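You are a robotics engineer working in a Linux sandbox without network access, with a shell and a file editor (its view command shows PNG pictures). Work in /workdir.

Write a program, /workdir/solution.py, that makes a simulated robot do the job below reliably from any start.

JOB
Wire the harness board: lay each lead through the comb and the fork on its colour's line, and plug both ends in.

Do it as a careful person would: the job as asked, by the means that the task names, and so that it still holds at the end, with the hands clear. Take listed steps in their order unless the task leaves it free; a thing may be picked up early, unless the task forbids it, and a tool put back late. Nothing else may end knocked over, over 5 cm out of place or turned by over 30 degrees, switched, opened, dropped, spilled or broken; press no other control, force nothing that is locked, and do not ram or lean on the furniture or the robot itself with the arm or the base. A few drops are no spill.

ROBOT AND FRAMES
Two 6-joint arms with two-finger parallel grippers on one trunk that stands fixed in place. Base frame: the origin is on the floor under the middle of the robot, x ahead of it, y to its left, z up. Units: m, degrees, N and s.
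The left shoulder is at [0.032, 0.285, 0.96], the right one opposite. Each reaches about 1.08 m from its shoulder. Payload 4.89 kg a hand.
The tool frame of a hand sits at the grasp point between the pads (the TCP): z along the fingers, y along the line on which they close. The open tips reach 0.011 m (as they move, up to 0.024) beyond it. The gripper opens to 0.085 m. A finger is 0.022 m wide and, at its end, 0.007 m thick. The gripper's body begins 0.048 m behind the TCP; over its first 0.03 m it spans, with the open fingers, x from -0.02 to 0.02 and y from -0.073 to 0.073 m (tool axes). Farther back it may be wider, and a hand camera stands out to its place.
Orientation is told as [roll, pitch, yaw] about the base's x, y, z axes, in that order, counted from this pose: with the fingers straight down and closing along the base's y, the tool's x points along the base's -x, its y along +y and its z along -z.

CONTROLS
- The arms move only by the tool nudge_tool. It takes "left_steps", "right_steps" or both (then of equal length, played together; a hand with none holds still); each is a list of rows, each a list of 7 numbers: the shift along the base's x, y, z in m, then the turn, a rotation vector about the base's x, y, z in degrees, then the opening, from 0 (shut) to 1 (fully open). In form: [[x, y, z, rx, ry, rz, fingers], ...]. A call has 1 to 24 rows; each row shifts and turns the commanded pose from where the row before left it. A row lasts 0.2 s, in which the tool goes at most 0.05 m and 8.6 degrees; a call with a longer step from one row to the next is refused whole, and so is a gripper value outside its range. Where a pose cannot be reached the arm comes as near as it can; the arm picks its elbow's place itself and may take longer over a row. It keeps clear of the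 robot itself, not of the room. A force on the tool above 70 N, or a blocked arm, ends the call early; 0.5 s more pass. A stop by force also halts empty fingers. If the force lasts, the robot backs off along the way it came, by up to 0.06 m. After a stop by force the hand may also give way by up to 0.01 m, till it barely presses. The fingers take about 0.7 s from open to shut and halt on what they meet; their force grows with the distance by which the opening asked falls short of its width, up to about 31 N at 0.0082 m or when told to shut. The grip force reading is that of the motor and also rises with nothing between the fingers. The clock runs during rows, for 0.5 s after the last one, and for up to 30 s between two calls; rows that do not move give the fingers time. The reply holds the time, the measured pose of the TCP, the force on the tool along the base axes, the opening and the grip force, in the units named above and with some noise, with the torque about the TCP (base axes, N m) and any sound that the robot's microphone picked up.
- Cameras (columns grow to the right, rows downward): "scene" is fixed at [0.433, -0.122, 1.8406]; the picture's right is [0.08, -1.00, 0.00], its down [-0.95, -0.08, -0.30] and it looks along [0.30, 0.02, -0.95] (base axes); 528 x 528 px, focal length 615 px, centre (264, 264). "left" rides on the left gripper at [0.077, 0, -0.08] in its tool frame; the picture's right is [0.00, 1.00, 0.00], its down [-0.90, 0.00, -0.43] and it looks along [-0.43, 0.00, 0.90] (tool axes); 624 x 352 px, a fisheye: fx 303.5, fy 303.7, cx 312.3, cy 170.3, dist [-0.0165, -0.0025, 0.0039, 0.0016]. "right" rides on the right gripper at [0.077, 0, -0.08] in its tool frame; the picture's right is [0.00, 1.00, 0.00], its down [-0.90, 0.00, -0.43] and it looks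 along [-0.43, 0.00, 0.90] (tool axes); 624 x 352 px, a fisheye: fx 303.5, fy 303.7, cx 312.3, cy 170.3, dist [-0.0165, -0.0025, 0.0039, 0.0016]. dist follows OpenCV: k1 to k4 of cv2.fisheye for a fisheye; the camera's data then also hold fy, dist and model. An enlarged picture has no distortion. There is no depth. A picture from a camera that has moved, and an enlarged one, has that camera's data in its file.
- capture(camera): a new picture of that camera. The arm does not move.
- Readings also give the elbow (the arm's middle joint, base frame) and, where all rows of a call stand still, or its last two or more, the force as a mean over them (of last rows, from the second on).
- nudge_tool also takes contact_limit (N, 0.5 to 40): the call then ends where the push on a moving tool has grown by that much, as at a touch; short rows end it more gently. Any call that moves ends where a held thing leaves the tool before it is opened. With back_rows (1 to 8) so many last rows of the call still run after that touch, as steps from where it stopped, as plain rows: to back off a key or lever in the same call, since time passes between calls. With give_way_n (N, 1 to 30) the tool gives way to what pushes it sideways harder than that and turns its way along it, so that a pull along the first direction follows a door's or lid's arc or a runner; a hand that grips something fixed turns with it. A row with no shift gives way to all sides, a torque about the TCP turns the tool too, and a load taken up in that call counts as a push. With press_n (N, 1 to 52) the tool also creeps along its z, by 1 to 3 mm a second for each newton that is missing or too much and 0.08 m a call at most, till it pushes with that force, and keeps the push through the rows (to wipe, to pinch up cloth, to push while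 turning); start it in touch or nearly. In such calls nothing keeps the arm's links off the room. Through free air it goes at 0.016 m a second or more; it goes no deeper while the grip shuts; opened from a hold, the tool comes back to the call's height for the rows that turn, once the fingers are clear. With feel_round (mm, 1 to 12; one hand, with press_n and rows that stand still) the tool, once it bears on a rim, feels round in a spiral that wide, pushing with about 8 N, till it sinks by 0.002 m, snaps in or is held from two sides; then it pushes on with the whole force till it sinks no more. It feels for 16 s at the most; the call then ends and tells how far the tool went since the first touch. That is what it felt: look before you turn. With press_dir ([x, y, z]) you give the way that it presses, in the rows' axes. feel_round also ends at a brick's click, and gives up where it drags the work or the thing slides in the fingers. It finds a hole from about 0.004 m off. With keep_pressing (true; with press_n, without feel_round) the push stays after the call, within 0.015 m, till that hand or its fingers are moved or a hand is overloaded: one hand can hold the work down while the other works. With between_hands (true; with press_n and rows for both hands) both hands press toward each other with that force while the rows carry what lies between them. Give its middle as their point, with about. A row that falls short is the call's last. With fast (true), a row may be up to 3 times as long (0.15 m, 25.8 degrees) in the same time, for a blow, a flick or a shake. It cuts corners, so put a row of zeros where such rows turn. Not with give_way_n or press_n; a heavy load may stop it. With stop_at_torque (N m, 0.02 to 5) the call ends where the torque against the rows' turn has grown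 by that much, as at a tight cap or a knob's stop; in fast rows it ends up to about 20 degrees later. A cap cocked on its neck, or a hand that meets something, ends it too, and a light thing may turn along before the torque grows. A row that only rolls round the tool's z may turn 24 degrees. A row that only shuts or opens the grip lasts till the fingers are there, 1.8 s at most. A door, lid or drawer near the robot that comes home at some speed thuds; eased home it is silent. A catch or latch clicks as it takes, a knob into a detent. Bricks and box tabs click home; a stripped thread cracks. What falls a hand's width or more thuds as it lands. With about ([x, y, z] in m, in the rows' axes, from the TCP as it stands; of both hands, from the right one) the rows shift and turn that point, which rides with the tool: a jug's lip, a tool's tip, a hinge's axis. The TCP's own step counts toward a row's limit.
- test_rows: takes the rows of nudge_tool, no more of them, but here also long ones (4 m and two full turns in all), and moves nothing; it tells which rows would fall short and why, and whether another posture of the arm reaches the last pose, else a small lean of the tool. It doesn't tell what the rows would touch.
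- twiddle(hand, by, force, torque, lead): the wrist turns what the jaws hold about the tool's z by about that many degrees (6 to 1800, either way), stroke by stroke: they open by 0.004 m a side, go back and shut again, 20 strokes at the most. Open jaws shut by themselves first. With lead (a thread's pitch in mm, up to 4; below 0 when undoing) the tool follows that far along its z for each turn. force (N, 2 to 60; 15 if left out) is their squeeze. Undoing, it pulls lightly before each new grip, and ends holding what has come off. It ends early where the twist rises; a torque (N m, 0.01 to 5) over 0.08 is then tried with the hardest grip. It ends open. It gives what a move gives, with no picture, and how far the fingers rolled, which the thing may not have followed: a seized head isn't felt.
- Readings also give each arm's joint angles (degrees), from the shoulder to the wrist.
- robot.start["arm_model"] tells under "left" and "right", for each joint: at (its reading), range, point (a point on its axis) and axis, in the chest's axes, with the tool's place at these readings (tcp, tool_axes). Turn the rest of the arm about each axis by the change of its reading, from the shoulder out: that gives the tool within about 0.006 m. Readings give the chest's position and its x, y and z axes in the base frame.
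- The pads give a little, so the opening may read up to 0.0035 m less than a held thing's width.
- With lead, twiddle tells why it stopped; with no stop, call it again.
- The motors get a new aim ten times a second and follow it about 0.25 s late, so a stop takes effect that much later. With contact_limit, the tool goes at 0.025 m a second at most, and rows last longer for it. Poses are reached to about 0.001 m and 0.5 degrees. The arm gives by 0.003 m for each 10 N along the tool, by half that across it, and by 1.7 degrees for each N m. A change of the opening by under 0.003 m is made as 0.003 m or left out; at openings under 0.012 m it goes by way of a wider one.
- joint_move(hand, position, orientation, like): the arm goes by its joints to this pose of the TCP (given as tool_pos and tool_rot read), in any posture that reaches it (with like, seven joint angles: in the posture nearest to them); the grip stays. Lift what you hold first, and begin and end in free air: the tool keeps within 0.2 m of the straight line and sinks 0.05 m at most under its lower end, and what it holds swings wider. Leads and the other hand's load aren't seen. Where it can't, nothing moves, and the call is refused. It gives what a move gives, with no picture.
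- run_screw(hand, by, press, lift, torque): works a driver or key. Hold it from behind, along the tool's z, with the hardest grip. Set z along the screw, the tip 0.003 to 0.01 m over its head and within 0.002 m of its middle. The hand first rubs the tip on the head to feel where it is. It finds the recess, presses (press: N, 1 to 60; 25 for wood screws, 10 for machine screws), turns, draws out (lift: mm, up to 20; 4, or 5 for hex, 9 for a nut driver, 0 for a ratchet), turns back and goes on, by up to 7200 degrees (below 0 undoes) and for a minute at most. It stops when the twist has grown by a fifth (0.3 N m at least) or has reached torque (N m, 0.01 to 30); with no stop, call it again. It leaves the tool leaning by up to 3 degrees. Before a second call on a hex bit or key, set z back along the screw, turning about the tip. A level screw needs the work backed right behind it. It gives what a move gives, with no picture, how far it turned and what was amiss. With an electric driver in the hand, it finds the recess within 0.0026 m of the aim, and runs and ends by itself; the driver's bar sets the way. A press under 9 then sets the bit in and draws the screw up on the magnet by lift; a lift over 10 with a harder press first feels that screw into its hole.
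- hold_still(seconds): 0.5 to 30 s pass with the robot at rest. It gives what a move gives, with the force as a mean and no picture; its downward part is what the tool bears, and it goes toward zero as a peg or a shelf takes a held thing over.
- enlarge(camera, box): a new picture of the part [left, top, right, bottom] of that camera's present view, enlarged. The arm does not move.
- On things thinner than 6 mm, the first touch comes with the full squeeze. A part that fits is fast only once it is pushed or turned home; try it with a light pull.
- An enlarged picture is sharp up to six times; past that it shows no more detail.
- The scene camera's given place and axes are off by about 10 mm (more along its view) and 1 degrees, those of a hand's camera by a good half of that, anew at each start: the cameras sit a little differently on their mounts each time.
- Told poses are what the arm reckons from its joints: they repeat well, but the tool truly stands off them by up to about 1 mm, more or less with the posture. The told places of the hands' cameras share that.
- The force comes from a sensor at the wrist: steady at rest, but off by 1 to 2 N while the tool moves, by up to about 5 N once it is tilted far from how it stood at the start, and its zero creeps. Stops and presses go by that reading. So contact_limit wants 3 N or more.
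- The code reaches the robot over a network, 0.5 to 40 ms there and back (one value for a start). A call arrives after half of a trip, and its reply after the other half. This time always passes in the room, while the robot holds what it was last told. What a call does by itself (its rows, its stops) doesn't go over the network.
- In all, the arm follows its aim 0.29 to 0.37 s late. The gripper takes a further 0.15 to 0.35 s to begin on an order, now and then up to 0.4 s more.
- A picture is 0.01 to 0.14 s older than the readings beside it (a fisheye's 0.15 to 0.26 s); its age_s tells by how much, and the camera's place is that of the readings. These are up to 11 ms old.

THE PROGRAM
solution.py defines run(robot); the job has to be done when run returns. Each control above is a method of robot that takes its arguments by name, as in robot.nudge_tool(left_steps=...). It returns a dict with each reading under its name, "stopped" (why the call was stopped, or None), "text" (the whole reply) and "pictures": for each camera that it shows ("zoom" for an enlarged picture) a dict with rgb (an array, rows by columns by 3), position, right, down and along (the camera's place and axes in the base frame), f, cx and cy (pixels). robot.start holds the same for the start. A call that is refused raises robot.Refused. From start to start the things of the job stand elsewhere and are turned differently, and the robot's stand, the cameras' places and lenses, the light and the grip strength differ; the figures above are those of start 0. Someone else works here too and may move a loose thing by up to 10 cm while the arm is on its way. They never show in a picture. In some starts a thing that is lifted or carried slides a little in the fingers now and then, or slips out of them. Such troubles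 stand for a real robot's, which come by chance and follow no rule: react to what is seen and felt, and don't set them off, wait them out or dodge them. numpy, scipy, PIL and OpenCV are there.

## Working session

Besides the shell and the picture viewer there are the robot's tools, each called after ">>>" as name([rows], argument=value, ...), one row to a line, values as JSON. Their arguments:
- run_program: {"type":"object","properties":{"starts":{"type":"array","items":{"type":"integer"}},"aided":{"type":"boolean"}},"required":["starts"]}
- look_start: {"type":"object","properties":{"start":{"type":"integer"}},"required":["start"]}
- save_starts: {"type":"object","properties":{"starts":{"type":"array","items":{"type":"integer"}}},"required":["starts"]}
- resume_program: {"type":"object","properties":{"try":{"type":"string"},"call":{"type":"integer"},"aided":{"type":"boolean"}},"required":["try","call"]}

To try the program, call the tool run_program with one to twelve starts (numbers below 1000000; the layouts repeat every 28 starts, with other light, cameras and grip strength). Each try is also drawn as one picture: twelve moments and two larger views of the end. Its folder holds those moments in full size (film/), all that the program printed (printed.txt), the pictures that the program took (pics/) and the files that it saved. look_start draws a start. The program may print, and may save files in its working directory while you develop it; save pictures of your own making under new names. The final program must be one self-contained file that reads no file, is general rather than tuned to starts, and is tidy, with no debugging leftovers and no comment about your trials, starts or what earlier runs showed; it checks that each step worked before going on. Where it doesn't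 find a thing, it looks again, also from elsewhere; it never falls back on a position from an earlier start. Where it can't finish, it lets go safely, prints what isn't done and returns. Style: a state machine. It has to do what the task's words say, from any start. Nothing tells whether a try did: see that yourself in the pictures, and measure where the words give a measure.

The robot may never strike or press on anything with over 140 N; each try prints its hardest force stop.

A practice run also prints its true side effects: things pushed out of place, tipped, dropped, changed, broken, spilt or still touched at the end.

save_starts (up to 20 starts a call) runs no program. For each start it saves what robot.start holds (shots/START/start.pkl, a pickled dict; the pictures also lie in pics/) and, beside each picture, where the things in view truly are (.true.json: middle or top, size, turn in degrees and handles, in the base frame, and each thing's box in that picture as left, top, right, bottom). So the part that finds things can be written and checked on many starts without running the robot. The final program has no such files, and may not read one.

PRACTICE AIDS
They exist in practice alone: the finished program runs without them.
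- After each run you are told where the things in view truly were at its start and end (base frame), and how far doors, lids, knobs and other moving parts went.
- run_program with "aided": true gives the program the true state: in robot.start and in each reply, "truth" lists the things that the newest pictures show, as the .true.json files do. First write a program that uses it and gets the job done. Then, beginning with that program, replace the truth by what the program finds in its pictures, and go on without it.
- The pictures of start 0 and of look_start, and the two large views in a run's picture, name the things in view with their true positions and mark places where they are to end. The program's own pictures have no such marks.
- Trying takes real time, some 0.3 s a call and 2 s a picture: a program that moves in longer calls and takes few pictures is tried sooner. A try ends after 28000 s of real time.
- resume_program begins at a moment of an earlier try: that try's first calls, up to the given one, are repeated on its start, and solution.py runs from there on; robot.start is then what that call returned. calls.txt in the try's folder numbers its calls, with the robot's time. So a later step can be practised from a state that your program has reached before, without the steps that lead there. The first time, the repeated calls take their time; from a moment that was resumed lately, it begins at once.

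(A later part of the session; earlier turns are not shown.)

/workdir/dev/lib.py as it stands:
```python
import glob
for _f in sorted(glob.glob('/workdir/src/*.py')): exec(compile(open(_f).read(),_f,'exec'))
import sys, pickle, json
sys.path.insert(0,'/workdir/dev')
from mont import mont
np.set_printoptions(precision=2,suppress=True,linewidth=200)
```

```bash
cd /workdir; cat dev/hook.py dev/c.sh dev/s.sh dev/t15.py dev/b.py; cat src/d_bench.py
```

```text
import pickle as _pk, time as _time, traceback as _tb, glob as _glob, os as _os
np.set_printoptions(precision=1,suppress=True,linewidth=200)
def six(P): return P.six()*[1e3,1e3,1e3,1,1,1]
_out=open('out.txt','w'); _print=print
def note(*a): _print(*a,file=_out,flush=True)
def print(*a): _print(*a); note('!!',*a)
class Rec:
    def __init__(s, robot, n=0):
        s._r=robot; s.start=robot.start; s.Refused=robot.Refused; s.n=n; s.clock=0; _os.makedirs('log',exist_ok=True)
    def __getattr__(s, name):
        f=getattr(s._r,name)
        def g(**kw):
            r=f(**kw); s.n+=1; s.clock=r.get('clock',s.clock)
            if name=='nudge_tool' and (r['stopped'] or r.get('heard')): note('     n%d'%s.n,(r['stopped'] or '')[:90],'|',r.get('heard'))
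            return r
        return g
STATES=['find_board','calibrate','survey','look','relocate','grasp','carry','plug_junction','lay_comb','lay_fork','lay_slack','plug_holder','inspect','recover','unplug','unsnag','tug','draw_out','slide_chart','fetch','lay_out']
def vdump(v): return (v.picture,v.camera.six(),v.fingers)
def vload(t): return View(t[0],Pose.of(t[1]),t[2])
_enl=Rig.zoom
def _enlarge(s,name,point,width):
    v=_enl(s,name,point,width); v.n=s.robot.n
    _pk.dump((name,vdump(v),{h:s.tool(h).six() for h in HANDS}),open('log/v%03d.pkl'%v.n,'wb')); return v
Rig.zoom=_enlarge
_Bench=Bench.__init__
def _bench(s,views,seated):
    _Bench(s,views,seated); s.src=([_os.path.abspath('log/v%03d.pkl'%v.n) for v in views],{l.name:sorted(e) for l,e in seated.items()})
    note('   bench',{l.name:([np.r_[p.p[:2]*1e3,bearing(p.R[:,1])].round().astype(int).tolist() for p in s.plugs[l]],round(float(s.burden(l)),1)) for l in LINES if s.plugs[l]},'chart',s.chart and six(s.chart)[[0,1,5]],[l.name for l in LINES if s.snag(l)])
Bench.__init__=_bench
def _enc(x):
    if isinstance(x,Pose): return ('P',x.six())
    if isinstance(x,Line): return ('L',x.name)
    if isinstance(x,Bench): return ('B',x.src)
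    if isinstance(x,View): return ('V',vdump(x))
    if isinstance(x,collections.Counter): return ('C',[(_enc(k),v) for k,v in x.items()])
    if isinstance(x,dict): return ('D',[(_enc(k),_enc(v)) for k,v in x.items()])
    if isinstance(x,set): return ('S',[_enc(k) for k in x])
    if isinstance(x,list): return ('A',[_enc(k) for k in x])
    if isinstance(x,tuple): return ('T',[_enc(k) for k in x])
    return ('R',x)
def _dec(t):
    k,x=t; L={l.name:l for l in LINES}
    if k=='P': return Pose.of(x)
    if k=='L': return L[x]
    if k=='V': return vload(x)
    if k=='B':
        b=Bench.__new__(Bench); _Bench(b,[vload(_pk.load(open(f,'rb'))[1]) for f in x[0]],{L[n]:set(e) for n,e in x[1].items()}); b.src=x; return b
    if k=='C': return collections.Counter({_dec(a):b for a,b in x})
    if k=='D': return {_dec(a):_dec(b) for a,b in x}
    if k=='S': return {_dec(a) for a in x}
    if k=='A': return [_dec(a) for a in x]
    if k=='T': return tuple(_dec(a) for a in x)
    return x
RIGKEYS=('board','scene_error','mount_error','aim','opening','lens_on_tool')
def _wrap_state(name):
    f=getattr(Wiring,name)
    def g(s,*a):
        n=s.rig.robot.n; note('== n%d t%.0f %s %s'%(n,s.rig.robot.clock,name,s.line.name if s.line else ''))
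        _pk.dump((name,_enc({k:v for k,v in s.__dict__.items() if k!='rig' and not callable(v)}),_enc({k:getattr(s.rig,k) for k in RIGKEYS}),s.start_file),open('log/s%03d.pkl'%n,'wb'))
        if sum(s.setbacks.values())>=ABORT or s.rig.robot.clock>TMAX or STOP(name,s): note('ABORT'); raise Abort()
        return f(s,*a)
    setattr(Wiring,name,g)
def _spy(owner,name,fmt):
    f=owner[name] if isinstance(owner,dict) else getattr(owner,name)
    def g(*a,**k):
        r=f(*a,**k); note('    ',name,fmt(r,*a)); return r
    if isinstance(owner,dict): owner[name]=g
    else: setattr(owner,name,g)
_spy(globals(),'best_plug_fit',lambda r,v,c,st,sg,tool=None:'n%d %s share %.2f'%(v.n,six(r[0]) if tool is None else six(Pose((0,0,0),GRIP_AXES).inv()@tool.inv()@r[0]),r[1]))
_spy(globals(),'cord_offset',lambda r,v,c,g,h:'n%d ch%d y%.0f %s'%(v.n,c,g[1]*1e3,None if r is None else round(r*1e3,1)))
_spy(globals(),'solve_mounts',lambda r,b,s:'%d shots %s worst %.1f'%(len(s),six(r[0]),r[2]))
_mv=Rig.move
def _move(s,paths,gaps=None,**k):
    r=_mv(s,paths,gaps,**k)
    if r and 'fell short' in r: note('      TEXT',s.reading['text'][:400])
    if VERBOSE: note('       mv n%d'%s.robot.n,*['%s %s err %s F %s gap %.1f'%(h[0],s.tool(h).p*1e3,(s.tool(h).p-paths[h][-1].p)*1e3,s.force(h),s.gap(h)*1e3) for h in paths])
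    return r
Rig.move=_move
class Abort(BaseException): pass
ABORT=3; TMAX=700; STOP=lambda name,w: False
VERBOSE=True; RESUME=None; MAIN=None
def run(robot):
    for name in STATES:
        if hasattr(Wiring,name): _wrap_state(name)
    try:
        if RESUME:
            name,st,rg,sf=_pk.load(open('/workdir/runs/%s/log/s%03d.pkl'%RESUME[:2],'rb')); name=RESUME[2] if len(RESUME)>2 else name
            robot=Rec(robot,RESUME[1]); first=_pk.load(open(sf,'rb')); robot.start={**first,**{k:v for k,v in robot.start.items() if k!='pictures'}}
            w=Wiring(robot); w.__dict__.update(_dec(st)); w.rig.__dict__.update(_dec(rg)); w.start_file=sf
            w.find_board,real=(lambda: (w.__dict__.pop('find_board'),getattr(w,name))[1]),None
        else:
            robot=Rec(robot); w=Wiring(robot); w.start_file=_os.path.abspath('log/start.pkl'); _pk.dump(robot.start,open(w.start_file,'wb'))
        MAIN(w) if MAIN else w.run()
        note('end n%d t%.0f cpu %.0f'%(robot.n,robot.clock,_time.process_time()))
    except Abort: pass
    except Exception:
        note(_tb.format_exc()); raise

def snap(rig,tag,cams=('left','right')):
    for c in cams:
        pic=rig.robot.capture(camera=c)['pictures'][c]
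        cv2.imwrite('snap_%03d_%s_%s.png'%(rig.robot.n,tag,c),pic['rgb'][...,::-1])
# compact: c.sh RUN
grep -E "^== |^!!|bench" runs/$1/out.txt | grep -vE "^==.* (lay_|plug_j|plug_h|carry|grasp)" | sed 's/^== //; s/ t[0-9]* / /' | awk '{ if ($1=="bench") {sub(/ *bench /,""); gsub(/[, ]+/," "); gsub(/\047/,""); print} else printf "%s| ", $0 }' | cut -c1-${2:-400}
#!/bin/bash
# compact log of runs
for d in /workdir/runs/$1/; do echo "#### $(basename $d)"; grep -v '  mv n\|solve_mounts\|best_plug_fit\|force on the tool changed' $d/out.txt | awk '/cord_offset/{printf " %s:%s", $2,$5; next} /^==/{printf "%s%s %s %s", ($4=="survey"?"\n":" | "), $2,$3,$4; if($4=="look")printf " %s",$5; next} /bench/{next} /\| snap/{next} {printf "\n%s\n",$0}' | cut -c1-900; echo; done
import sys; sys.path.insert(0,'/workdir/dev')
from lib import *
class _R:
    class Refused(Exception): pass
def state(run,n):
    src=open('/workdir/dev/hook.py').read()
    g=dict(globals()); import pickle as _pk; g['_pk']=_pk
    exec(src[src.index('def vdump'):src.index('_enl=')]+'_Bench=Bench.__init__\n'+src[src.index('def _dec'):src.index('RIGKEYS=')],g)
    name,st,rg,sf=_pk.load(open('/workdir/runs/%s/log/s%03d.pkl'%(run,n),'rb'))
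    r=_R(); r.start=_pk.load(open('/workdir/runs/%s/log/start.pkl'%run if not __import__('os').path.exists(sf) else sf,'rb'))
    w=Wiring(r); w.__dict__.update(g['_dec'](st)); w.rig.__dict__.update(g['_dec'](rg)); return w
def show(relief,pts=None,name='/workdir/view/a.png',box=None,scale=1):
    h=np.clip((relief.height+0.012)/0.06,0,1); img=cv2.applyColorMap((h*255).astype(np.uint8),cv2.COLORMAP_VIRIDIS)
    img=(0.6*img+0.4*relief.plan.rgb[...,::-1]).astype(np.uint8)
    img=cv2.resize(img,None,fx=scale,fy=scale,interpolation=cv2.INTER_NEAREST)
    if pts is not None:
        bad=pts[:,2]-relief._under(relief.height,pts)<0.3*MM
        for (u,v),b,z in zip(relief.plan.cells(pts),bad,pts[:,2]):
            if z<0.04: cv2.circle(img,(int((u+.5)*scale),int((v+.5)*scale)),1,(0,0,255) if b else (255,255,255),-1)
    if box is not None:
        c=(relief.plan.cells(np.array([box]))[0]*scale).astype(int); img=img[max(0,c[1]-300):c[1]+300,max(0,c[0]-400):c[0]+400]
    cv2.imwrite(name,img)
"""b.py RUNDIR COLS WIDTH n n n (n = survey call number) -> plans"""
import sys; sys.path.insert(0,'/workdir/dev')
from lib import *
d='/workdir/runs/'+sys.argv[1]; ims=[]
for n in map(int,sys.argv[4:]):
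    vs=[]
    for k in range(n+2,n+11):
        try: name,(pic,cam,f),tools=pickle.load(open(f'{d}/log/v{k:03d}.pkl','rb'))
        except Exception: break
        vs.append(View(pic,Pose.of(cam),f))
    plan=Plan(vs,mm(-200,-520),mm(330,520),.007)
    for v in vs: v.hidden=lambda v=v: np.zeros(v.rgb.shape[:2],np.uint8)
    plan=Plan(vs,mm(-200,-520),mm(330,520),.007)
    im=plan.rgb[::-1,::-1,::-1].copy(); cv2.putText(im,str(n),(4,40),0,1.4,(255,0,255),3); ims.append(im)
cv2.imwrite('/workdir/view/a.png',mont(ims,int(sys.argv[2]),int(sys.argv[3]) or None))


# --------------------------------------------------------------------------
# What lies on the bench, and where a hand has room
# --------------------------------------------------------------------------

PLUG_CORNERS = np.vstack([BODY_CORNERS, NOSE_CORNERS, BOOT_CORNERS])
PLUG_FOOTPRINT = np.array(list(itertools.product(mm(*range(-11, 12, 2)), mm(*range(-24, 25, 2)), [0.0])))
CORD_RUN = np.outer(mm(*range(-60, -24, 4)), EY)


def clears_board(points):
    return points[:, 2].min() > 0 and not any(np.all((points > low) & (points < high), axis=1).any() for low, high in BLOCKS)


def find_chart(plan, eye):
    """The cells of the plan that the chart covers (a large white area behind the board), and the chart's pose.

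    Its foot is the near side of that area that runs across the line of sight from the eye.
    Chart frame: origin in the middle of its foot, x toward its back, z up.
    """
    beside = plan.seen & np.any(np.abs(plan.points[..., :2]) > BOARD_HALF + 8 * MM, axis=-1)
    grey = plan.rgb.min(axis=-1)
    on_board = plan.seen & (ground_z(plan.points) == 0)
    near = beside & np.all(np.abs(plan.points[..., :2]) < BOARD_HALF + 70 * MM, axis=-1)
    white = beside & (plan.points[..., 0] > 0) & (grey > (np.median(grey[on_board]) + np.median(grey[near])) / 2)
    labels, _ = ndimage.label(morph(morph(white, cv2.MORPH_CLOSE, 4), cv2.MORPH_OPEN, 4))
    areas = np.bincount(labels.ravel(), minlength=2)[1:]
    covered = np.zeros(grey.shape, np.uint8)
    if areas.max() < 4000:
        return covered > 0, None
    hull = cv2.convexHull(np.argwhere(labels == areas.argmax() + 1)[:, ::-1].astype(np.int32))
    cv2.fillConvexPoly(covered, hull, 1)
    corners = [plan.points[row, column] for column, row in cv2.approxPolyDP(hull, 6, True)[:, 0]]
    middle = np.mean(corners, axis=0)
    sides = [sorted(side, key=lambda end: end[1]) for side in zip(corners, corners[1:] + corners[:1])]
    upright = turn(bearing(middle - eye) / 2 * EZ)
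    right, left = max((side for side in sides if np.cross(side[1] - side[0], middle - side[0])[2] < 0),
                      key=lambda side: np.abs((side[1] - side[0]) @ upright) @ (EY - EX))
    return covered > 0, Pose(level(right + left) / 2 + TABLE_Z * EZ, turn((bearing(left - right) - 90) * EZ))


class Bench:
    """The loose plugs and cords, and the height of everything, from a set of views."""

    def __init__(self, views, seated):
        self.plan = plan = Plan(views, *BENCH_AREA, BODY_HALF[2])
        self.covered, self.chart = find_chart(plan, views[-1].camera.p)
        plan.masks &= ~self.covered
        plan.seen &= ~self.covered
        self.begun = [line for line in LINES if seated[line]]
        self.seated = [line.seat(end) for line in LINES for end in seated[line]]
        self.cords = {}
        self.plugs = {line: self._loose_plugs(line, seated[line]) for line in LINES}

    def _loose_plugs(self, line, seated):
        """The plugs of this lead that are seen in no socket, from left to right."""
        found = [(score, plug) for score, plug in self.plan.plugs(line.channel)
                 if all(length(level(plug.p - seat.p)) > 15 * MM for seat in self.seated)][:4]
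        found += [(math.inf, line.seat(end)) for end in seated]
        pairs = [(a, b) for a, b in itertools.combinations(found, 2)
                 if length(a[1](BOOT_END) - b[1](BOOT_END)) < line.cord_length + 25 * MM]
        if seated:
            pairs = [(a, b) for a, b in pairs if a[0] < math.inf == b[0]][:1] if len(seated) == 1 else []
        best, plugs = -math.inf, [] if seated else [plug for _, plug in found[:1]]
        for (score_a, a), (score_b, b) in pairs[:3]:
            cord = self.plan.trace(line.channel, a(1.15 * BOOT_END), b(1.15 * BOOT_END))
            merit = score_a + score_b + 8 * self.plan.at(self.plan.masks[line.channel], cord[None]).mean()
            if merit > best:
                best, plugs, self.cords[line] = merit, [a] if seated else [a, b], cord
        return sorted(plugs, key=lambda plug: -plug.p[1])

    def burden(self, line):
        """How much of the other loose leads lies on this one's cord, or on the board where it is to go."""
        cord, burden = self.cords.get(line), 0.0
        for other, its_cord in self.cords.items():
            if other is line or cord is None:
                continue
            burden += 0.6 * np.any(np.all(np.abs(its_cord[:, :2]) < BOARD_HALF - 6 * MM, axis=1))
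            covered = self.plan.at(self.plan.masks[other.channel], cord[None])[0] > 0.5
            runs, count = ndimage.label(ndimage.binary_dilation(covered, iterations=5))
            for run in range(1, count + 1):
                middle = cord[runs == run].mean(axis=0)
                if min(length(level(plug.p - middle)) for plug in self.plugs[other]) < 28 * MM:
                    burden += 0.3
                elif np.linalg.norm(level(its_cord - middle), axis=1).min() < 8 * MM:
                    burden += 1.0
        return burden

    def snag(self, line):
        """The side on which this lead comes out from behind the chart, if its cord is caught in the chart's foot."""
        if self.chart is None or line not in self.cords:
            return None
        cord = self.cords[line]
        depth, place, _ = self.chart.inv()(cord).T
        unseen = self.plan.at(self.plan.masks[line.channel], cord[None])[0] < 0.5
        caught = place[unseen & (depth > -6 * MM) & (np.abs(place) < CHART_HALF)]
        return None if len(caught) < 5 else "left" if caught.mean() > 0 else "right"

    def relief(self, line, others, with_chart=True):
        """The heights round a plug of this lead; others are that lead's further plugs."""
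        plugs = [plug for other in LINES if other is not line for plug in self.plugs[other]]
        return Relief(self, line, others + self.seated + plugs, self.covered & with_chart)


class Relief:
    """A height map of the bench, a little widened, for one plug to be handled in."""

    def __init__(self, bench, line, plugs, chart_cells):
        self.plan = plan = bench.plan
        self.ground = ground_z(plan.points).astype(np.float32)
        height = self.ground.copy()
        for other in LINES:
            if other is line:
                continue
            if other in bench.begun:
                cord, top = morph(plan.masks[other.channel], cv2.MORPH_DILATE, 3), PORT_Z + CORD_RADIUS
            else:
                printed = np.zeros(height.shape, np.uint8)
                cv2.polylines(printed, [np.round(plan.cells(other.printed)).astype(np.int32)], False, 1, 11)
                cord, top = plan.masks[other.channel] & (printed == 0), self.ground + 2 * CORD_RADIUS
            height = np.where(cord, np.maximum(height, top), height).astype(np.float32)
        solids = [box_corners(*block) for block in BLOCKS]
        solids += [pin + box_corners(mm(-2.5, -2.5, 0), (PIN_RADIUS, PIN_RADIUS, PIN_HEIGHT)) for pin in PINS]
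        solids += [plug(part) for plug in plugs for part in (BODY_CORNERS * 1.15, NOSE_CORNERS, BOOT_CORNERS, CORD_STUB)]
        for corners in sorted(solids, key=lambda corners: corners[:, 2].max()):
            cv2.fillConvexPoly(height, cv2.convexHull(np.round(plan.cells(corners)).astype(np.int32)),
                               float(corners[:, 2].max()))
        depth = cv2.distanceTransform(chart_cells.astype(np.uint8), cv2.DIST_L2, 3) * plan.cell
        self.height = cv2.dilate(np.maximum(height, TABLE_Z + 4 * depth), disc(1))

    def _under(self, image, points):
        column, row = np.round(self.plan.cells(points)).astype(int).T
        return image[np.clip(row, 0, image.shape[0] - 1), np.clip(column, 0, image.shape[1] - 1)]

    def clearance(self, points):
        """How far the lowest of these points is above what lies under it."""
        return float((points[:, 2] - self._under(self.height, points)).min())

    def bare(self, plug):
        """Whether the plug would rest on plain ground that has been seen, with no step up behind it for its cord."""
        points = plug(PLUG_FOOTPRINT)
        return bool(np.all(ground_z(plug(CORD_RUN)) <= ground_z(plug.p))
                    and np.all(self._under(self.height, points) < ground_z(plug.p) + 0.1 * MM)
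                    and np.all(self._under(self.ground, points) > ground_z(plug.p) - 0.1 * MM)
                    and np.all(self._under(self.plan.seen, points)))
```

```bash
cd /workdir; for s in 3 87 143 31; do echo "### $s"; bash dev/c.sh 049_start$s 900 | cut -c1-700 | head -60; done | cut -c1-520 | head -c 24000
```

```text
### 3
n0 find_board | n2 calibrate | n14 survey | {red: ([[255 290 81] [152 -178 -84]] 0.0) blue: ([[181 267 84] [189 -289 -108]] 1.0) yellow: ([[125 253 93] [145 -312 -87]] 0.0) green: ([[-105 177 90] [-115 -314 -90]] 0.0)} chart [227.5 9.5 1.2] [red]
n24 look green| n27 relocate green| n34 look green| n76 survey green| {red: ([[255 290 81] [152 -178 -84]] 0.0) blue: ([[181 267 84] [189 -289 -108]] 1.0) yellow: ([[125 253 93] [145 -312 -87]] 0.0)} chart [227.5 9.5 1.2] [red]
n86 look yellow| n89 relocate yellow| n96 look yellow| n98 survey yellow| {red: ([[255 290 81] [151 -180 -90]] 0.6) blue: ([[181 267 84] [189 -289 -108]] 1.6) yellow: ([[82 217 93] [146 -339 -87]] 0.0)} chart [227.5 9. 1.2] [red]
n108 look yellow| n148 survey yellow| {red: ([[255 290 81] [151 -179 -87]] 0.0) blue: ([[181 267 84] [189 -289 -108]] 1.0)} chart [227.5 9. 1.2] [red]
n158 look red| n160 unsnag red| n167 survey red| {red: ([[135 304 99] [150 -186 -81]] 0.0) blue: ([[128 263 87] [190 -290 -99]] 1.0)} chart [176. 14. 14.2] [red]
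n177 look red| n181 unsnag red| n181 slide_chart red| n186 survey red| {red: ([[122 144 96] [172 -305 -57]] 0.0) blue: ([[116 202 81] [201 -349 -93]] 1.0)} chart [ 203.5 -126. 27.1] [red]
n196 look red| n198 unsnag red| n198 draw_out red| n232 survey red| {red: ([[132 371 69] [116 -112 -84]] 0.0) blue: ([[152 -330 -87]] 0.0)} chart [ 134.5 -108. 7.8] [red]
{red: ([[130 365 72] [116 -115 -84]] 2.0) blue: ([[114 229 93] [154 -329 -87]] 2.0)} chart [129. -73. 8.] [red blue]
n255 look red| n257 unsnag red| n257 slide_chart red| n261 survey red| {red: ([[132 371 69] [116 -112 -84]] 0.0) blue: ([[152 -330 -87]] 0.0)} chart [ 134.5 -107.5 7.8] [red]
{red: ([[131 365 72] [116 -115 -84]] 2.0) blue: ([[115 228 93] [154 -330 -87]] 2.0)} chart [130. -75. 7.5] [red blue]
n284 look red| n286 unsnag red| n286 slide_chart red| n290 survey red| {red: ([[132 371 69] [116 -112 -84]] 0.0) blue: ([[152 -330 -87]] 0.0)} chart [ 133.5 -109. 8.2] [red]
{red: ([[130 366 72] [116 -115 -84]] 2.0) blue: ([[114 230 93] [154 -330 -87]] 2.0)} chart [128. -75.5 8.5] [red blue]
n313 look red| n315 unsnag red| n315 slide_chart red| n319 survey red| {red: ([[132 371 69] [116 -112 -81]] 0.0) blue: ([[152 -330 -87]] 0.0)} chart [ 133.5 -109. 8.2] [red]
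{red: ([[131 365 72] [116 -115 -84]] 1.0) blue: ([[115 229 93] [153 -330 -87]] 2.0)} chart [128. -72. 8.1] [red blue]
n342 look red| n344 unsnag red| n344 slide_chart red| n348 survey red| {red: ([[132 371 69] [116 -112 -81]] 0.0) blue: ([[152 -330 -87]] 0.0)} chart [ 133.5 -109. 8.2] [red]
{red: ([[131 365 72] [117 -115 -84]] 2.0) blue: ([[115 229 93] [154 -330 -87]] 2.0)} chart [130. -75.5 7.9] [red blue]
n371 look red| n373 unsnag red| n373 slide_chart red| n377 survey red| {red: ([[132 371 69] [116 -112 -81]] 0.0) blue: ([[152 -330 -87]] 0.0)} chart [ 133.5 -109. 8.2] [red]
{red: ([[131 365 72] [116 -115 -84]] 2.0) blue: ([[115 228 93] [153 -330 -87]] 2.0)} chart [ 134.5 -105.5 8. ] [red blue]
n400 look red| n402 unsnag red| n402 draw_out red| n419 survey red| {red: ([[128 432 72] [108 -53 -84]] 1.0) blue: ([[106 235 87] [152 -330 -87]] 2.3)} chart [ 133.5 -109. 8.2] []
n429 slide_chart | n434 survey | {red: ([[128 432 72] [108 -53 -87]] 0.0) blue: ([[106 235 87] [152 -330 -87]] 1.3)} chart [179.5 -90. -2.9] []
n444 slide_chart | n449 survey | {red: ([[128 432 72] [108 -53 -84]] 0.0) blue: ([[107 235 84] [152 -330 -87]] 2.3)} chart [218. 7. -0.6] []
n459 look red| n462 relocate red| !! red: the fingers have missed a plug| n465 recover red| n471 survey red| {red: ([[133 438 75] [108 -44 -84]] 0.0) blue: ([[109 235 84] [152 -330 -87]] 2.3)} chart [218. 7. -0.6] []
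n481 look red| n484 relocate red| n491 look red| n535 survey red| {blue: ([[109 234 84] [152 -330 -87]] 0.0)} chart [218. 7. -0.6] []
n545 look blue| n548 relocate blue| n555 look blue| n557 survey blue| {blue: ([[109 250 84] [137 -316 -87]] 0.0)} chart [218. 7. -0.6] []
n567 look blue| n570 relocate blue| n577 look blue| n579 survey blue| {blue: ([[117 336 87] [130 -229 -87]] 0.0)} chart [218. 7. -0.6] []
n589 look blue| n633 survey blue| {} chart [218. 7. -0.6] []
n643 inspect | !! All four leads are wired.| 
### 87
n0 find_board | n2 calibrate | n14 survey | {red: ([[254 287 81] [151 -181 -84]] 0.0) blue: ([[180 264 84] [188 -292 -108]] 1.0) yellow: ([[125 250 93] [145 -314 -87]] 0.3) green: ([[-105 173 93] [-115 -317 -90]] 0.0)} chart [228. 11. 0.5] [red]
n24 look green| n27 relocate green| n34 look green| n76 survey green| {red: ([[254 287 81] [151 -181 -84]] 0.0) blue: ([[180 264 84] [188 -292 -108]] 1.0) yellow: ([[125 250 93] [145 -314 -87]] 0.0)} chart [228. 11. 0.5] [red]
n86 look yellow| n89 relocate yellow| n97 look yellow| n142 survey yellow| {red: ([[254 287 81] [151 -181 -87]] 0.0) blue: ([[180 264 84] [188 -292 -108]] 1.0)} chart [228. 11. 0.5] [red]
n152 look red| n154 unsnag red| n161 survey red| {red: ([[137 291 99] [150 -191 -84]] 0.0) blue: ([[127 260 87] [189 -292 -99]] 1.0)} chart [178. 14. 14.4] [red]
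n171 look red| n173 unsnag red| n173 slide_chart red| n178 survey red| {red: ([[156 143 78] [166 -312 -57]] 0.0) blue: ([[128 128 66] [201 -387 -114]] 1.0)} chart [ 201. -127.5 26.9] [red]
n188 look red| n190 unsnag red| !! red: a plug lies where it cannot be taken| n190 recover red| n193 survey red| {red: ([[156 143 78] [166 -312 -57]] 0.0) blue: ([[128 128 66] [201 -386 -114]] 1.0)} chart [ 201. -127.5 26.9] [red]
n203 tug red| !! red: a cord lies where it cannot be taken| n203 recover red| n203 survey red| {red: ([[156 143 78] [166 -312 -57]] 0.0) blue: ([[128 128 66] [201 -386 -114]] 1.0)} chart [ 201. -127.5 26.9] [red]
n213 look red| n215 unsnag red| !! red: a plug lies where it cannot be taken| n215 recover red| n218 survey red| {red: ([[156 143 78] [166 -312 -57]] 0.0) blue: ([[128 128 66] [201 -386 -114]] 1.0)} chart [ 201. -127.5 26.9] [red]
n228 tug red| !! red: a cord lies where it cannot be taken| n228 recover red| n228 survey red| {red: ([[156 143 78] [166 -312 -57]] 0.0) blue: ([[128 128 66] [201 -387 -114]] 1.0)} chart [ 201. -127.5 26.9] [red]
n238 look red| n240 unsnag red| !! red: a plug does not stay where it is put| n240 recover red| n243 survey red| {red: ([[156 143 78] [166 -312 -57]] 0.0) blue: ([[128 128 66] [201 -386 -114]] 1.0)} chart [ 201. -127.5 26.9] [red]
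n253 tug red| !! red: a cord lies where it cannot be taken| n253 recover red| n253 survey red| {red: ([[156 143 78] [166 -312 -57]] 0.0) blue: ([[128 128 66] [201 -386 -114]] 1.0)} chart [ 201. -127.5 26.9] [red]
n263 look red| n265 unsnag red| !! red: a plug lies where it cannot be taken| n265 recover red| n268 survey red| {red: ([[156 143 78] [166 -312 -57]] 0.0) blue: ([[128 128 66] [201 -386 -114]] 1.0)} chart [ 201. -127.5 26.9] [red]
n278 tug red| !! red: a cord lies where it cannot be taken| n278 recover red| n278 survey red| {red: ([[156 143 78] [166 -312 -57]] 0.0) blue: ([[128 128 66] [201 -387 -114]] 1.0)} chart [ 201. -127.5 26.9] [red]
n288 look red| n290 unsnag red| !! red: a plug lies where it cannot be taken| n290 recover red| n293 survey red| {red: ([[156 143 78] [166 -312 -57]] 0.0) blue: ([[128 128 66] [201 -387 -114]] 1.0)} chart [ 201. -127.5 26.9] [red]
n303 tug red| !! red: a cord lies where it cannot be taken| n303 recover red| n303 survey red| {red: ([[156 143 78] [166 -312 -57]] 0.0) blue: ([[128 128 66] [201 -386 -114]] 1.0)} chart [ 201. -127.5 26.9] [red]
n313 look blue| n316 relocate blue| n323 look blue| n326 relocate blue| n333 look blue| n335 survey blue| {red: ([[155 143 81] [165 -310 -51]] 0.6) blue: ([[72 150 90] [155 -391 -117]] 1.0)} chart [ 201. -127.5 26.9] [red]
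n345 look blue| n388 survey blue| {red: ([[148 131 78] [-95 -85 -132]] 0.0)} chart [ 202. -145. 28.9] [red]
n398 look red| n400 unsnag red| n407 survey red| {red: ([[133 133 84] [-95 -85 -132]] 0.0)} chart [ 201.5 -144.5 28.6] [red]
n417 look red| n419 unsnag red| !! red: a plug does not stay where it is put| n419 recover red| n422 survey red| {red: ([[133 133 84] [-95 -85 -132]] 0.0)} chart [ 201.5 -144.5 28.6] [red]
n432 tug red| !! red: a cord lies where it cannot be taken| n432 recover red| n432 survey red| {red: ([[133 133 84] [-95 -85 -132]] 0.0)} chart [ 201.5 -144.5 28.6] [red]
n442 look red| n444 unsnag red| n451 survey red| {red: ([[149 133 84] [-95 -85 -132]] 0.0)} chart [ 199.5 -133.5 27.5] [red]
n461 look red| n463 unsnag red| n470 survey red| {red: ([[133 133 87] [-95 -85 -132]] 0.0)} chart [ 199.5 -134. 27.7] [red]
n480 look red| n482 unsnag red| n489 survey red| {red: ([[147 134 84] [-95 -85 -132]] 0.0)} chart [ 199.5 -135. 27.8] [red]
n499 look red| n501 unsnag red| !! red: a plug does not stay where it is put| n501 recover red| n504 survey red| {red: ([[147 134 84] [-95 -85 -132]] 0.0)} chart [ 199.5 -135. 27.8] [red]
n514 tug red| !! red: a cord lies where it cannot be taken| n514 recover red| n514 survey red| {red: ([[147 134 84] [-95 -85 -132]] 0.0)} chart [ 199.5 -135. 27.8] [red]
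n524 look red| n526 unsnag red| n533 survey red| {red: ([[161 135 78] [-95 -85 -132]] 0.0)} chart [ 201.5 -131.5 27.7] [red]
n543 look red| n545 unsnag red| n552 survey red| {red: ([[133 136 87] [-95 -85 -132]] 0.0)} chart [ 199.5 -130. 27.2] [red]
n562 look red| n564 unsnag red| n571 survey red| {red: ([[146 139 84] [-95 -85 -132]] 0.0)} chart [ 201. -129. 27.3] [red]
n581 look red| n583 unsnag red| !! red: a plug does not stay where it is put| n583 recover red| n586 survey red| {red: ([[146 139 84] [-95 -85 -132]] 0.0)} chart [ 201.5 -129. 27.4] [red]
n596 tug red| !! red: a cord lies where it cannot be taken| n596 recover red| 
### 143
n0 find_board | n2 calibrate | n14 survey | {red: ([[253 285 81] [152 -183 -84]] 0.0) blue: ([[180 262 84] [187 -292 -108]] 1.0) yellow: ([[125 248 93] [145 -316 -87]] 0.0) green: ([[-105 170 90] [-115 -319 -90]] 0.0)} chart [227.5 13. 0.4] [red]
n23 look green| n26 relocate green| !! green: the fingers have missed a plug| n29 recover green| n35 survey green| {red: ([[253 285 81] [152 -183 -84]] 0.0) blue: ([[180 262 84] [187 -292 -108]] 1.0) yellow: ([[125 248 93] [145 -316 -87]] 0.0) green: ([[-105 173 90] [-114 -316 -90]] 0.0)} chart [227.5 13. 0.4] [red]
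n44 look yellow| n47 relocate yellow| n54 look yellow| n57 survey yellow| {red: ([[254 285 81] [151 -183 -90]] 0.6) blue: ([[180 262 84] [187 -292 -108]] 1.6) yellow: ([[82 212 93] [147 -344 -84]] 0.0) green: ([[-105 173 90] [-115 -316 -90]] 0.6)} chart [227.5 12. 0.4] [red]
n66 look yellow| n107 survey yellow| {red: ([[254 285 81] [151 -183 -87]] 0.0) blue: ([[180 262 84] [187 -292 -108]] 1.0) green: ([[-105 173 90] [-114 -316 -90]] 0.0)} chart [227.5 12. 0.4] [red]
n116 look green| n119 relocate green| n126 look green| n168 survey green| {red: ([[254 285 81] [151 -183 -87]] 0.0) blue: ([[180 262 84] [187 -292 -108]] 1.0)} chart [227.5 12. 0.4] [red]
n177 look red| n179 unsnag red| n186 survey red| {red: ([[135 282 99] [151 -190 -81]] 0.0) blue: ([[122 259 87] [188 -293 -102]] 1.0)} chart [174.5 12. 14.6] [red]
n195 look red| n197 unsnag red| n197 slide_chart red| n202 survey red| {red: ([[149 142 84] [172 -310 -57]] 0.0) blue: ([[122 126 69] [200 -385 -117]] 1.0)} chart [ 202.5 -126. 26.3] [red]
n211 look red| n213 unsnag red| n220 survey red| {red: ([[161 146 81] [172 -310 -57]] 0.0) blue: ([[121 127 72] [200 -385 -117]] 1.0)} chart [ 202.5 -122. 25.8] [red]
n229 look red| n231 unsnag red| !! red: a plug lies where it cannot be taken| n231 recover red| n234 survey red| {red: ([[161 146 81] [172 -310 -57]] 0.0) blue: ([[121 127 72] [200 -385 -117]] 1.0)} chart [ 203. -122. 25.8] [red]
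n243 tug red| !! red: a cord lies where it cannot be taken| n243 recover red| n243 survey red| {red: ([[161 146 81] [172 -310 -57]] 0.0) blue: ([[121 127 72] [200 -385 -117]] 1.0)} chart [ 203. -122. 25.8] [red]
n252 look red| n254 unsnag red| !! red: a plug does not stay where it is put| n254 recover red| n257 survey red| {red: ([[161 146 81] [172 -310 -57]] 0.0) blue: ([[121 127 72] [200 -385 -117]] 1.0)} chart [ 203. -122.5 25.8] [red]
n266 tug red| !! red: a cord lies where it cannot be taken| n266 recover red| n266 survey red| {red: ([[161 146 81] [172 -310 -57]] 0.0) blue: ([[121 127 72] [200 -385 -117]] 1.0)} chart [ 203. -122.5 25.8] [red]
n275 look red| n277 unsnag red| !! red: a plug lies where it cannot be taken| n277 recover red| n280 survey red| {red: ([[161 146 81] [172 -310 -57]] 0.0) blue: ([[121 127 72] [200 -385 -117]] 1.0)} chart [ 202.5 -121.5 25.7] [red]
n289 tug red| !! red: a cord lies where it cannot be taken| n289 recover red| n289 survey red| {red: ([[161 146 81] [172 -310 -57]] 0.0) blue: ([[121 127 72] [200 -385 -117]] 1.0)} chart [ 203. -122. 25.8] [red]
n298 look red| n300 unsnag red| !! red: a plug lies where it cannot be taken| n300 recover red| n303 survey red| {red: ([[161 146 81] [172 -310 -57]] 0.0) blue: ([[121 127 72] [199 -385 -117]] 1.0)} chart [ 202.5 -121.5 25.7] [red]
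n312 tug red| !! red: a cord lies where it cannot be taken| n312 recover red| n312 survey red| {red: ([[161 146 81] [172 -310 -57]] 0.0) blue: ([[121 127 72] [199 -385 -117]] 1.0)} chart [ 203. -122. 25.8] [red]
n321 look red| n323 unsnag red| !! red: a plug lies where it cannot be taken| n323 recover red| n326 survey red| {red: ([[161 146 81] [172 -310 -57]] 0.0) blue: ([[121 127 72] [199 -385 -117]] 1.0)} chart [ 202.5 -121.5 25.7] [red]
n335 tug red| !! red: a cord lies where it cannot be taken| n335 recover red| n335 survey red| {red: ([[161 146 81] [172 -310 -57]] 0.0) blue: ([[121 127 72] [200 -385 -117]] 1.0)} chart [ 202.5 -122. 25.8] [red]
n344 look blue| n347 relocate blue| n354 look blue| n357 survey blue| {red: ([[161 146 81] [173 -316 -63]] 1.0) blue: ([[119 131 75] [125 -415 -108]] 1.0)} chart [ 202.5 -122. 25.8] [red]
n366 look blue| n369 relocate blue| n376 look blue| n418 survey blue| {red: ([[152 135 75] [-81 -86 -111]] 0.0)} chart [122. 61.5 -39.9] [red]
n427 look red| n429 unsnag red| !! red: a plug lies where it cannot be taken| n429 recover red| n429 survey red| {red: ([[152 135 75] [-81 -86 -111]] 0.0)} chart [122. 61.5 -39.9] [red]
n438 tug red| !! red: a cord lies where it cannot be taken| n438 recover red| n438 survey red| {red: ([[152 135 75] [-81 -86 -111]] 0.0)} chart [122. 61.5 -39.9] [red]
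n447 look red| n449 unsnag red| !! red: a plug lies where it cannot be taken| n449 recover red| n449 survey red| {red: ([[152 135 75] [-81 -86 -111]] 0.0)} chart [122. 61.5 -39.9] [red]
n458 tug red| !! red: a cord lies where it cannot be taken| n458 recover red| n458 survey red| {red: ([[152 135 75] [-81 -86 -111]] 0.0)} chart [122. 61.5 -39.9] [red]
n467 look red| n469 unsnag red| !! red: a plug lies where it cannot be taken| n469 recover red| 
### 31
n0 find_board | n2 calibrate | n14 survey | {red: ([[254 287 81] [152 -181 -87]] 0.0) blue: ([[180 264 81] [189 -292 -108]] 1.0) yellow: ([[125 251 93] [145 -314 -87]] 0.0) green: ([[-104 174 90] [-115 -316 -90]] 0.0)} chart [228. 10. 1.1] [red]
n24 look green| n27 relocate green| n34 look green| n76 survey green| {red: ([[254 287 81] [152 -181 -84]] 0.0) blue: ([[180 264 84] [189 -292 -108]] 1.0) yellow: ([[125 251 90] [145 -314 -87]] 0.3)} chart [228. 10. 1.1] [red]
n86 look yellow| n89 relocate yellow| n96 look yellow| n99 survey yellow| {red: ([[254 287 81] [151 -181 -87]] 0.6) blue: ([[180 264 81] [188 -292 -108]] 1.6) yellow: ([[83 227 93] [146 -330 -87]] 0.0)} chart [228. 10. 1.1] [red]
n109 look yellow| n149 survey yellow| {red: ([[254 287 81] [151 -181 -87]] 0.0) blue: ([[180 264 84] [189 -292 -108]] 1.0)} chart [228. 10. 1.1] [red]
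n159 look red| n161 unsnag red| n168 survey red| {red: ([[134 293 99] [151 -189 -81]] 0.0) blue: ([[126 260 84] [189 -292 -99]] 1.0)} chart [177. 12.5 14.5] [red]
n178 look red| n180 unsnag red| n180 slide_chart red| n185 survey red| {red: ([[131 142 90] [172 -308 -54]] 0.0) blue: ([[112 195 84] [200 -351 -99]] 1.0)} chart [ 204. -127.5 27.7] [red]
n195 look red| n197 unsnag red| n197 draw_out red| !! red: the cord has not come out of the chart's foot| n225 recover red| n225 survey red| {red: ([[128 253 90] [164 -226 -75]] 0.0) blue: ([[108 209 84] [202 -347 -84]] 1.0)} chart [ 208.5 -116.5 30.4] [red blue]
n235 look red| n237 unsnag red| n237 draw_out red| !! red: the cord has not come out of the chart's foot| n258 recover red| n258 survey red| {red: ([[233 246 36] [150 -194 -75]] 0.0) blue: ([[109 224 90] [201 -332 -78]] 1.0)} chart [ 213. -113. 30.5] [red blue]
n268 look red| n270 unsnag red| n270 draw_out red| !! red: the cord has not come out of the chart's foot| n291 recover red| n294 survey red| {red: ([[237 255 3] [137 -171 -72]] 0.0) blue: ([[111 226 93] [200 -331 -75]] 0.0)} chart [ 214. -109. 29.9] [red blue]
n304 look red| n306 unsnag red| n306 draw_out red| !! red: the cord has not come out of the chart's foot| n328 recover red| n331 survey red| {red: ([[53 370 48] [106 -21 -87]] 0.0) blue: ([[110 320 114] [185 -234 -87]] 1.0)} chart [221.5 -26. 17.2] [blue]
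n341 slide_chart | n345 survey | {red: ([[57 366 54] [107 16 -99]] 0.0) blue: ([[111 327 129] [184 -210 -90]] 2.0)} chart [237.5 -6. 12.3] []
n355 look red| n358 relocate red| n365 look red| !! red: the cord does not drop into the comb| !! red: the cord does not drop into the comb| n434 recover red| n438 survey red| {red: ([[-131 -157 -123]] 0.0) blue: ([[111 280 81] [190 -273 -87]] 0.6)} chart [104. -1. -0.6] [blue]
n448 slide_chart | n453 survey | {red: ([[-117 -127 -135]] 0.0) blue: ([[112 280 81] [190 -273 -84]] 0.6)} chart [103. 9. 0.] [blue]
n463 slide_chart | n468 survey | {red: ([[-117 -127 -135]] 0.0) blue: ([[111 280 81] [190 -273 -84]] 0.6)} chart [103. 9. 0.] [blue]
n478 look red| n480 relocate red| n488 look red| !! red: the cord does not drop into the comb| !! red: the cord has come out of a slot| !! red: the cord does not drop into the comb| n583 recover red| n587 survey red| {red: ([[-132 -162 -138]] 0.0) blue: ([[111 280 81] [190 -273 -87]] 0.6)} chart [103.5 26. -0.3] [blue]
n597 slide_chart | n602 survey | {red: ([[-128 -153 -114]] 0.0) blue: ([[112 280 81] [190 -273 -84]] 0.6)} chart [103.5 43.5 -0.4] [blue]
n612 slide_chart | n617 survey | {red: ([[-128 -153 -114]] 0.0) blue: ([[111 280 81] [190 -273 -84]] 0.6)} chart [103.5 43.5 -0.4] [blue]
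n627 slide_chart | n632 survey | {red: ([[-128 -153 -114]] 0.0) blue: ([[111 280 81] [190 -273 -84]] 0.6)} chart [103.5 43.5 -0.4] [blue]
n642 look red| n686 survey red| {blue: ([[111 280 81] [190 -273 -84]] 0.0)} chart [103.5 33. -0.5] [blue]
n696 look blue| n699 relocate blue| n706 look blue| n708 survey blue| {blue: ([[111 296 81] [130 -268 -84]] 0.0)} chart [103.5 33. -0.5] [blue]
n718 look blue| n721 relocate blue| !! blue: a plug has slipped out of the fingers| n725 recover blue| n731 survey blue| {blue: ([[108 296 87] [129 -268 -84]] 0.0)} chart [103.5 33. -0.5] [blue]
n741 look blue| n744 relocate blue| n751 look blue| n753 survey blue| {blue: ([[112 332 87] [127 -232 -87]] 0.0)} chart [103.5 33. -0.5] [blue]
n763 look blue| n766 relocate blue| n773 look blue| n775 survey blue| {blue: ([[111 296 90] [130 -268 -87]] 0.0)} chart [103.5 33. -0.5] [blue]
n785 look blue| n788 relocate blue| n795 look blue| n797 survey blue| {blue: ([[111 344 90] [128 -221 -87]] 0.0)} chart [103.5 33. -0.5] [blue]
n807 look blue| !! blue: the cord does not drop into the comb| !! blue: the cord does not drop into the comb| n831 recover blue| !! while freeing the right hand: stopped in row 14 (right hand): the force on the tool changed by as much as was asked; the commanded pose now lies on the row's line, as far along as the tool got| n835 survey blue| {blue: ([[-96 -262 -141]] 0.0)} chart [103.5 69.5 -0.3] []
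n845 slide_chart | n850 survey | {blue: ([[-96 -262 -141]] 0.0)} chart [103.5 69. -0.3] []
n860 slide_chart | n865 survey | {blue: ([[-96 -262 -141]] 0.0)} chart [103.5 68.5 -0.3] []
n875 look blue| n877 relocate blue| n884 look blue| !! blue: the cord does not drop into the comb| !! blue: the cord does not drop into the fork| !! blue: stopped in row 4 (left hand): the held thing left the tool; the commanded pose is now the measured one| n911 recover blue| n915 survey blue| {blue: ([[83 -270 -102]] 0.0)} chart [103.5 35.5 -0.3] []
n925 look blue| !! blue: the cord does not drop into the comb| 
```

```bash
cd /workdir; python3 dev/b.py 049_start87 2 900 14 142 161 178; ls runs/049_start87 | head -20
```

```text
calls.txt
film
film.png
log
out.txt
pics
printed.txt
solution.py
```

View /workdir/view/a.png

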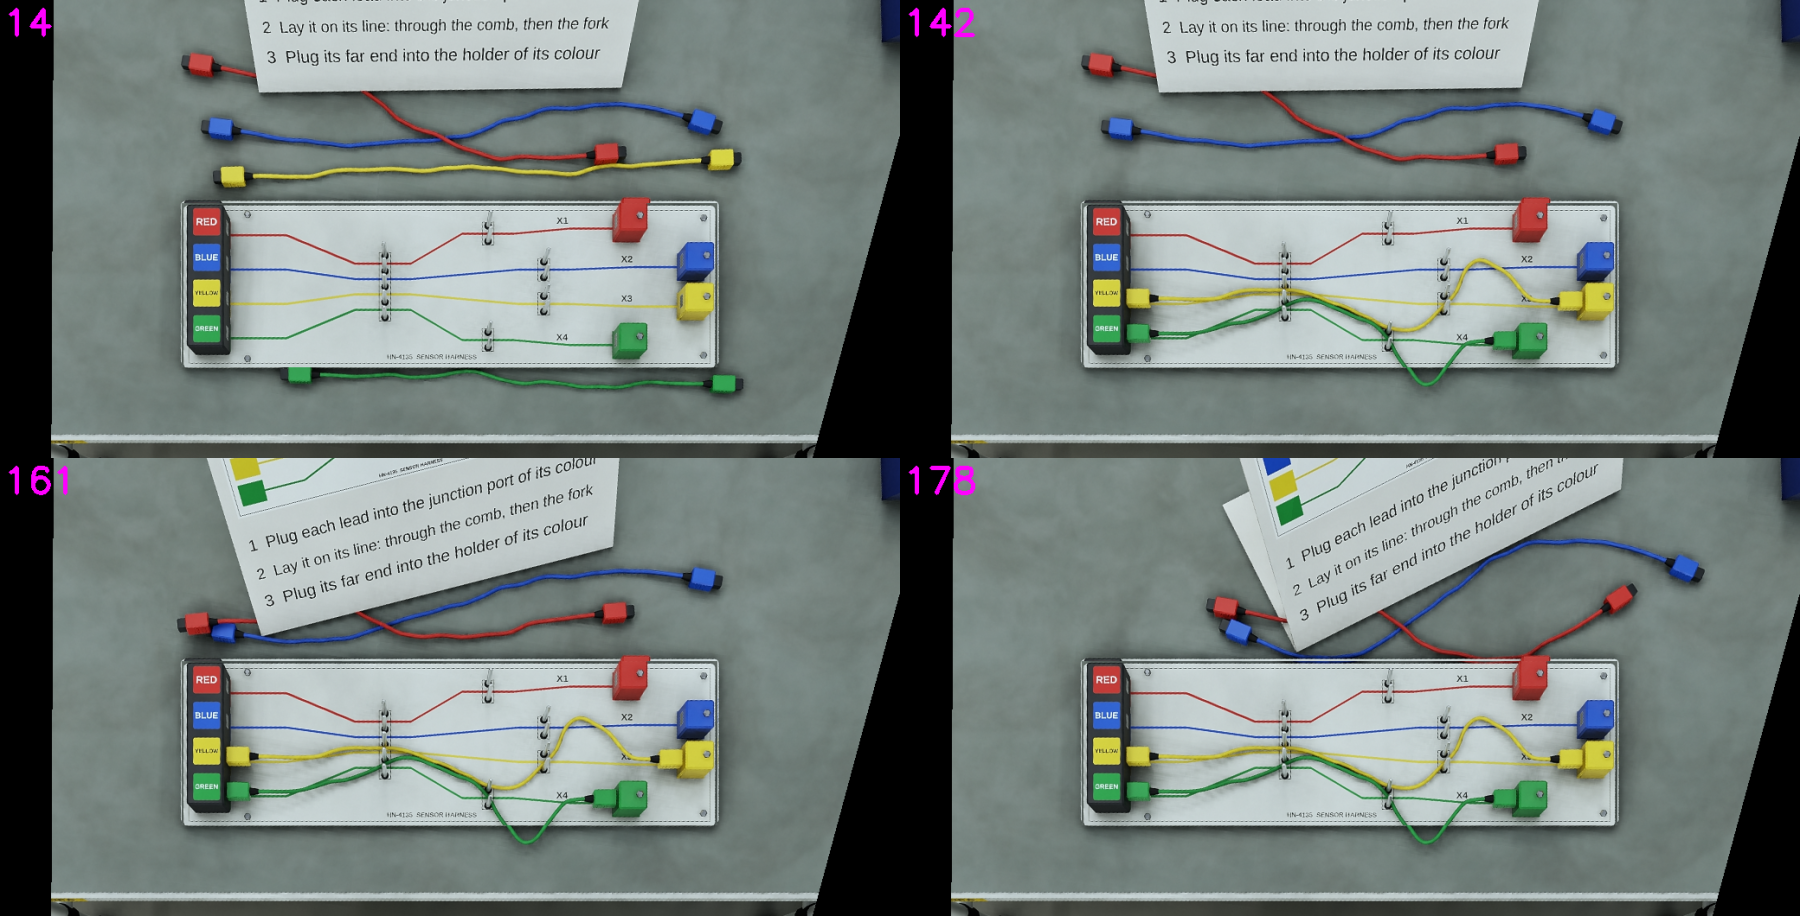

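```bash
cd /workdir; python3 dev/b.py 049_start3 2 800 186 232 ; cp view/a.png view/b1.png; python3 dev/b.py 049_start31 2 800 185 225 258 294 331 345; python3 -c "
import cv2,numpy as np
a=cv2.imread('view/b1.png');b=cv2.imread('view/a.png');cv2.imwrite('view/a.png',np.vstack([a,b]))"; awk '/== n197.*draw_out/,/== n225/' runs/049_start31/out.txt | cut -c1-150 | head -40
```

```text
== n197 t269 draw_out red
       mv n199 l [131.5 162.8  28.8] err [-0.  -0.1  0.8] F [-1.   0.  -0.2] gap 25.1
     n200 stopped in row 7 (left hand): the force on the tool changed by as much as was asked; the c | None
       mv n200 l [131.8 153.6  15. ] err [0.4 1.1 1.7] F [-1.2  0.4  0.4] gap 25.1
       mv n201 l [131.9 153.7  15.4] err [0.1 0.1 0.4] F [-1.   0.5  1.1] gap 18.2
       mv n202 r [96.4 50.1 98.6] err [-0.3  0.  -0. ] F [1.1 1.2 0.6] gap 85.1
       mv n203 r [135.2  39.5  40.2] err [-0.7 -2.1 -1.1] F [ 0.4  0.8 -0.1] gap 85.1
       mv n204 l [130.8 153.8  22.6] err [-0.6  0.1 -0.3] F [-1.   0.1 -0.7] gap 18.2
       mv n205 l [125.8 161.2  25.4] err [-0.3 -2.5 -0.3] F [-0.5 -5.2 -1.3] gap 18.2
       mv n206 l [120.8 169.   28.1] err [-0.1 -4.7 -0.4] F [ -0.2 -10.7  -1.6] gap 18.2
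       mv n207 l [115.3 179.3  30.5] err [-0.4 -4.4 -0.8] F [  1.6 -11.4  -1.7] gap 18.2
       mv n208 l [110.2 187.6  32.9] err [-0.2 -6.1 -1.2] F [  2.3 -13.7  -2.1] gap 18.2
       mv n209 l [105.5 197.3  36.5] err [ 0.3 -6.4 -0.4] F [  3.3 -15.1  -2.5] gap 18.2
       mv n210 l [104.7 207.4  35.7] err [-0.5 -6.3 -1.2] F [  2.4 -14.4  -2.1] gap 18.2
       mv n211 l [105.5 217.   35. ] err [ 0.3 -6.7 -1.9] F [  2.8 -13.5  -3.1] gap 18.2
       mv n212 l [105.1 226.3  35.8] err [-0.1 -7.4 -1.1] F [  3.3 -17.7  -3.3] gap 18.2
       mv n213 l [105.4 238.3  36.5] err [ 0.2 -5.4 -0.4] F [  2.1 -11.1  -1.8] gap 18.2
       mv n214 l [105.7 248.3  36.6] err [ 0.5 -5.4 -0.3] F [  2.  -11.6  -1.9] gap 18.2
       mv n215 l [105.7 257.1  36.2] err [ 0.5 -6.6 -0.7] F [  3.4 -15.6  -2.5] gap 18.2
       mv n216 l [105.7 267.8  36. ] err [ 0.5 -5.9 -0.9] F [  2.1 -13.4  -2. ] gap 18.5
       mv n217 l [105.3 275.7  35.4] err [ 0.1 -8.  -1.5] F [  3.5 -17.9  -2.5] gap 18.2
       mv n218 l [105.6 284.7  35.9] err [ 0.4 -9.  -1. ] F [  3.1 -18.8  -1.2] gap 18.5
       mv n219 l [105.3 294.8  36.1] err [ 0.2 -8.9 -0.8] F [  2.2 -17.6   0.1] gap 18.5
       mv n220 l [105.8 304.2  34.8] err [ 0.7 -9.5 -2.1] F [  6.9 -20.4  -3.8] gap 18.5
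       mv n221 l [132.  276.4  22.8] err [ 0.6 -1.2 -0.1] F [-0.7 -2.7 -0.8] gap 18.2
     n222 stopped in row 3 (left hand): the force on the tool changed by as much as was asked; the c | None
       mv n222 l [131.3 276.2  21.4] err [-0.1 -1.4  6.5] F [-1.3 -3.3  0.9] gap 18.2
       mv n223 l [131.3 276.2  21.3] err [ 0.   0.  -0.1] F [-0.9  0.4 -0.5] gap 26.1
       mv n224 l [132.3 292.8  84.9] err [ 0.6  1.6 -0.1] F [-1.2  0.7 -0.5] gap 26.1
       mv n225 r [ 97.1  61.1 138.2] err [-0.1 -0.3 -0.5] F [ 0.4  0.6 -1. ] gap 85.1
!! red: the cord has not come out of the chart's foot
== n225 t332 recover red
```

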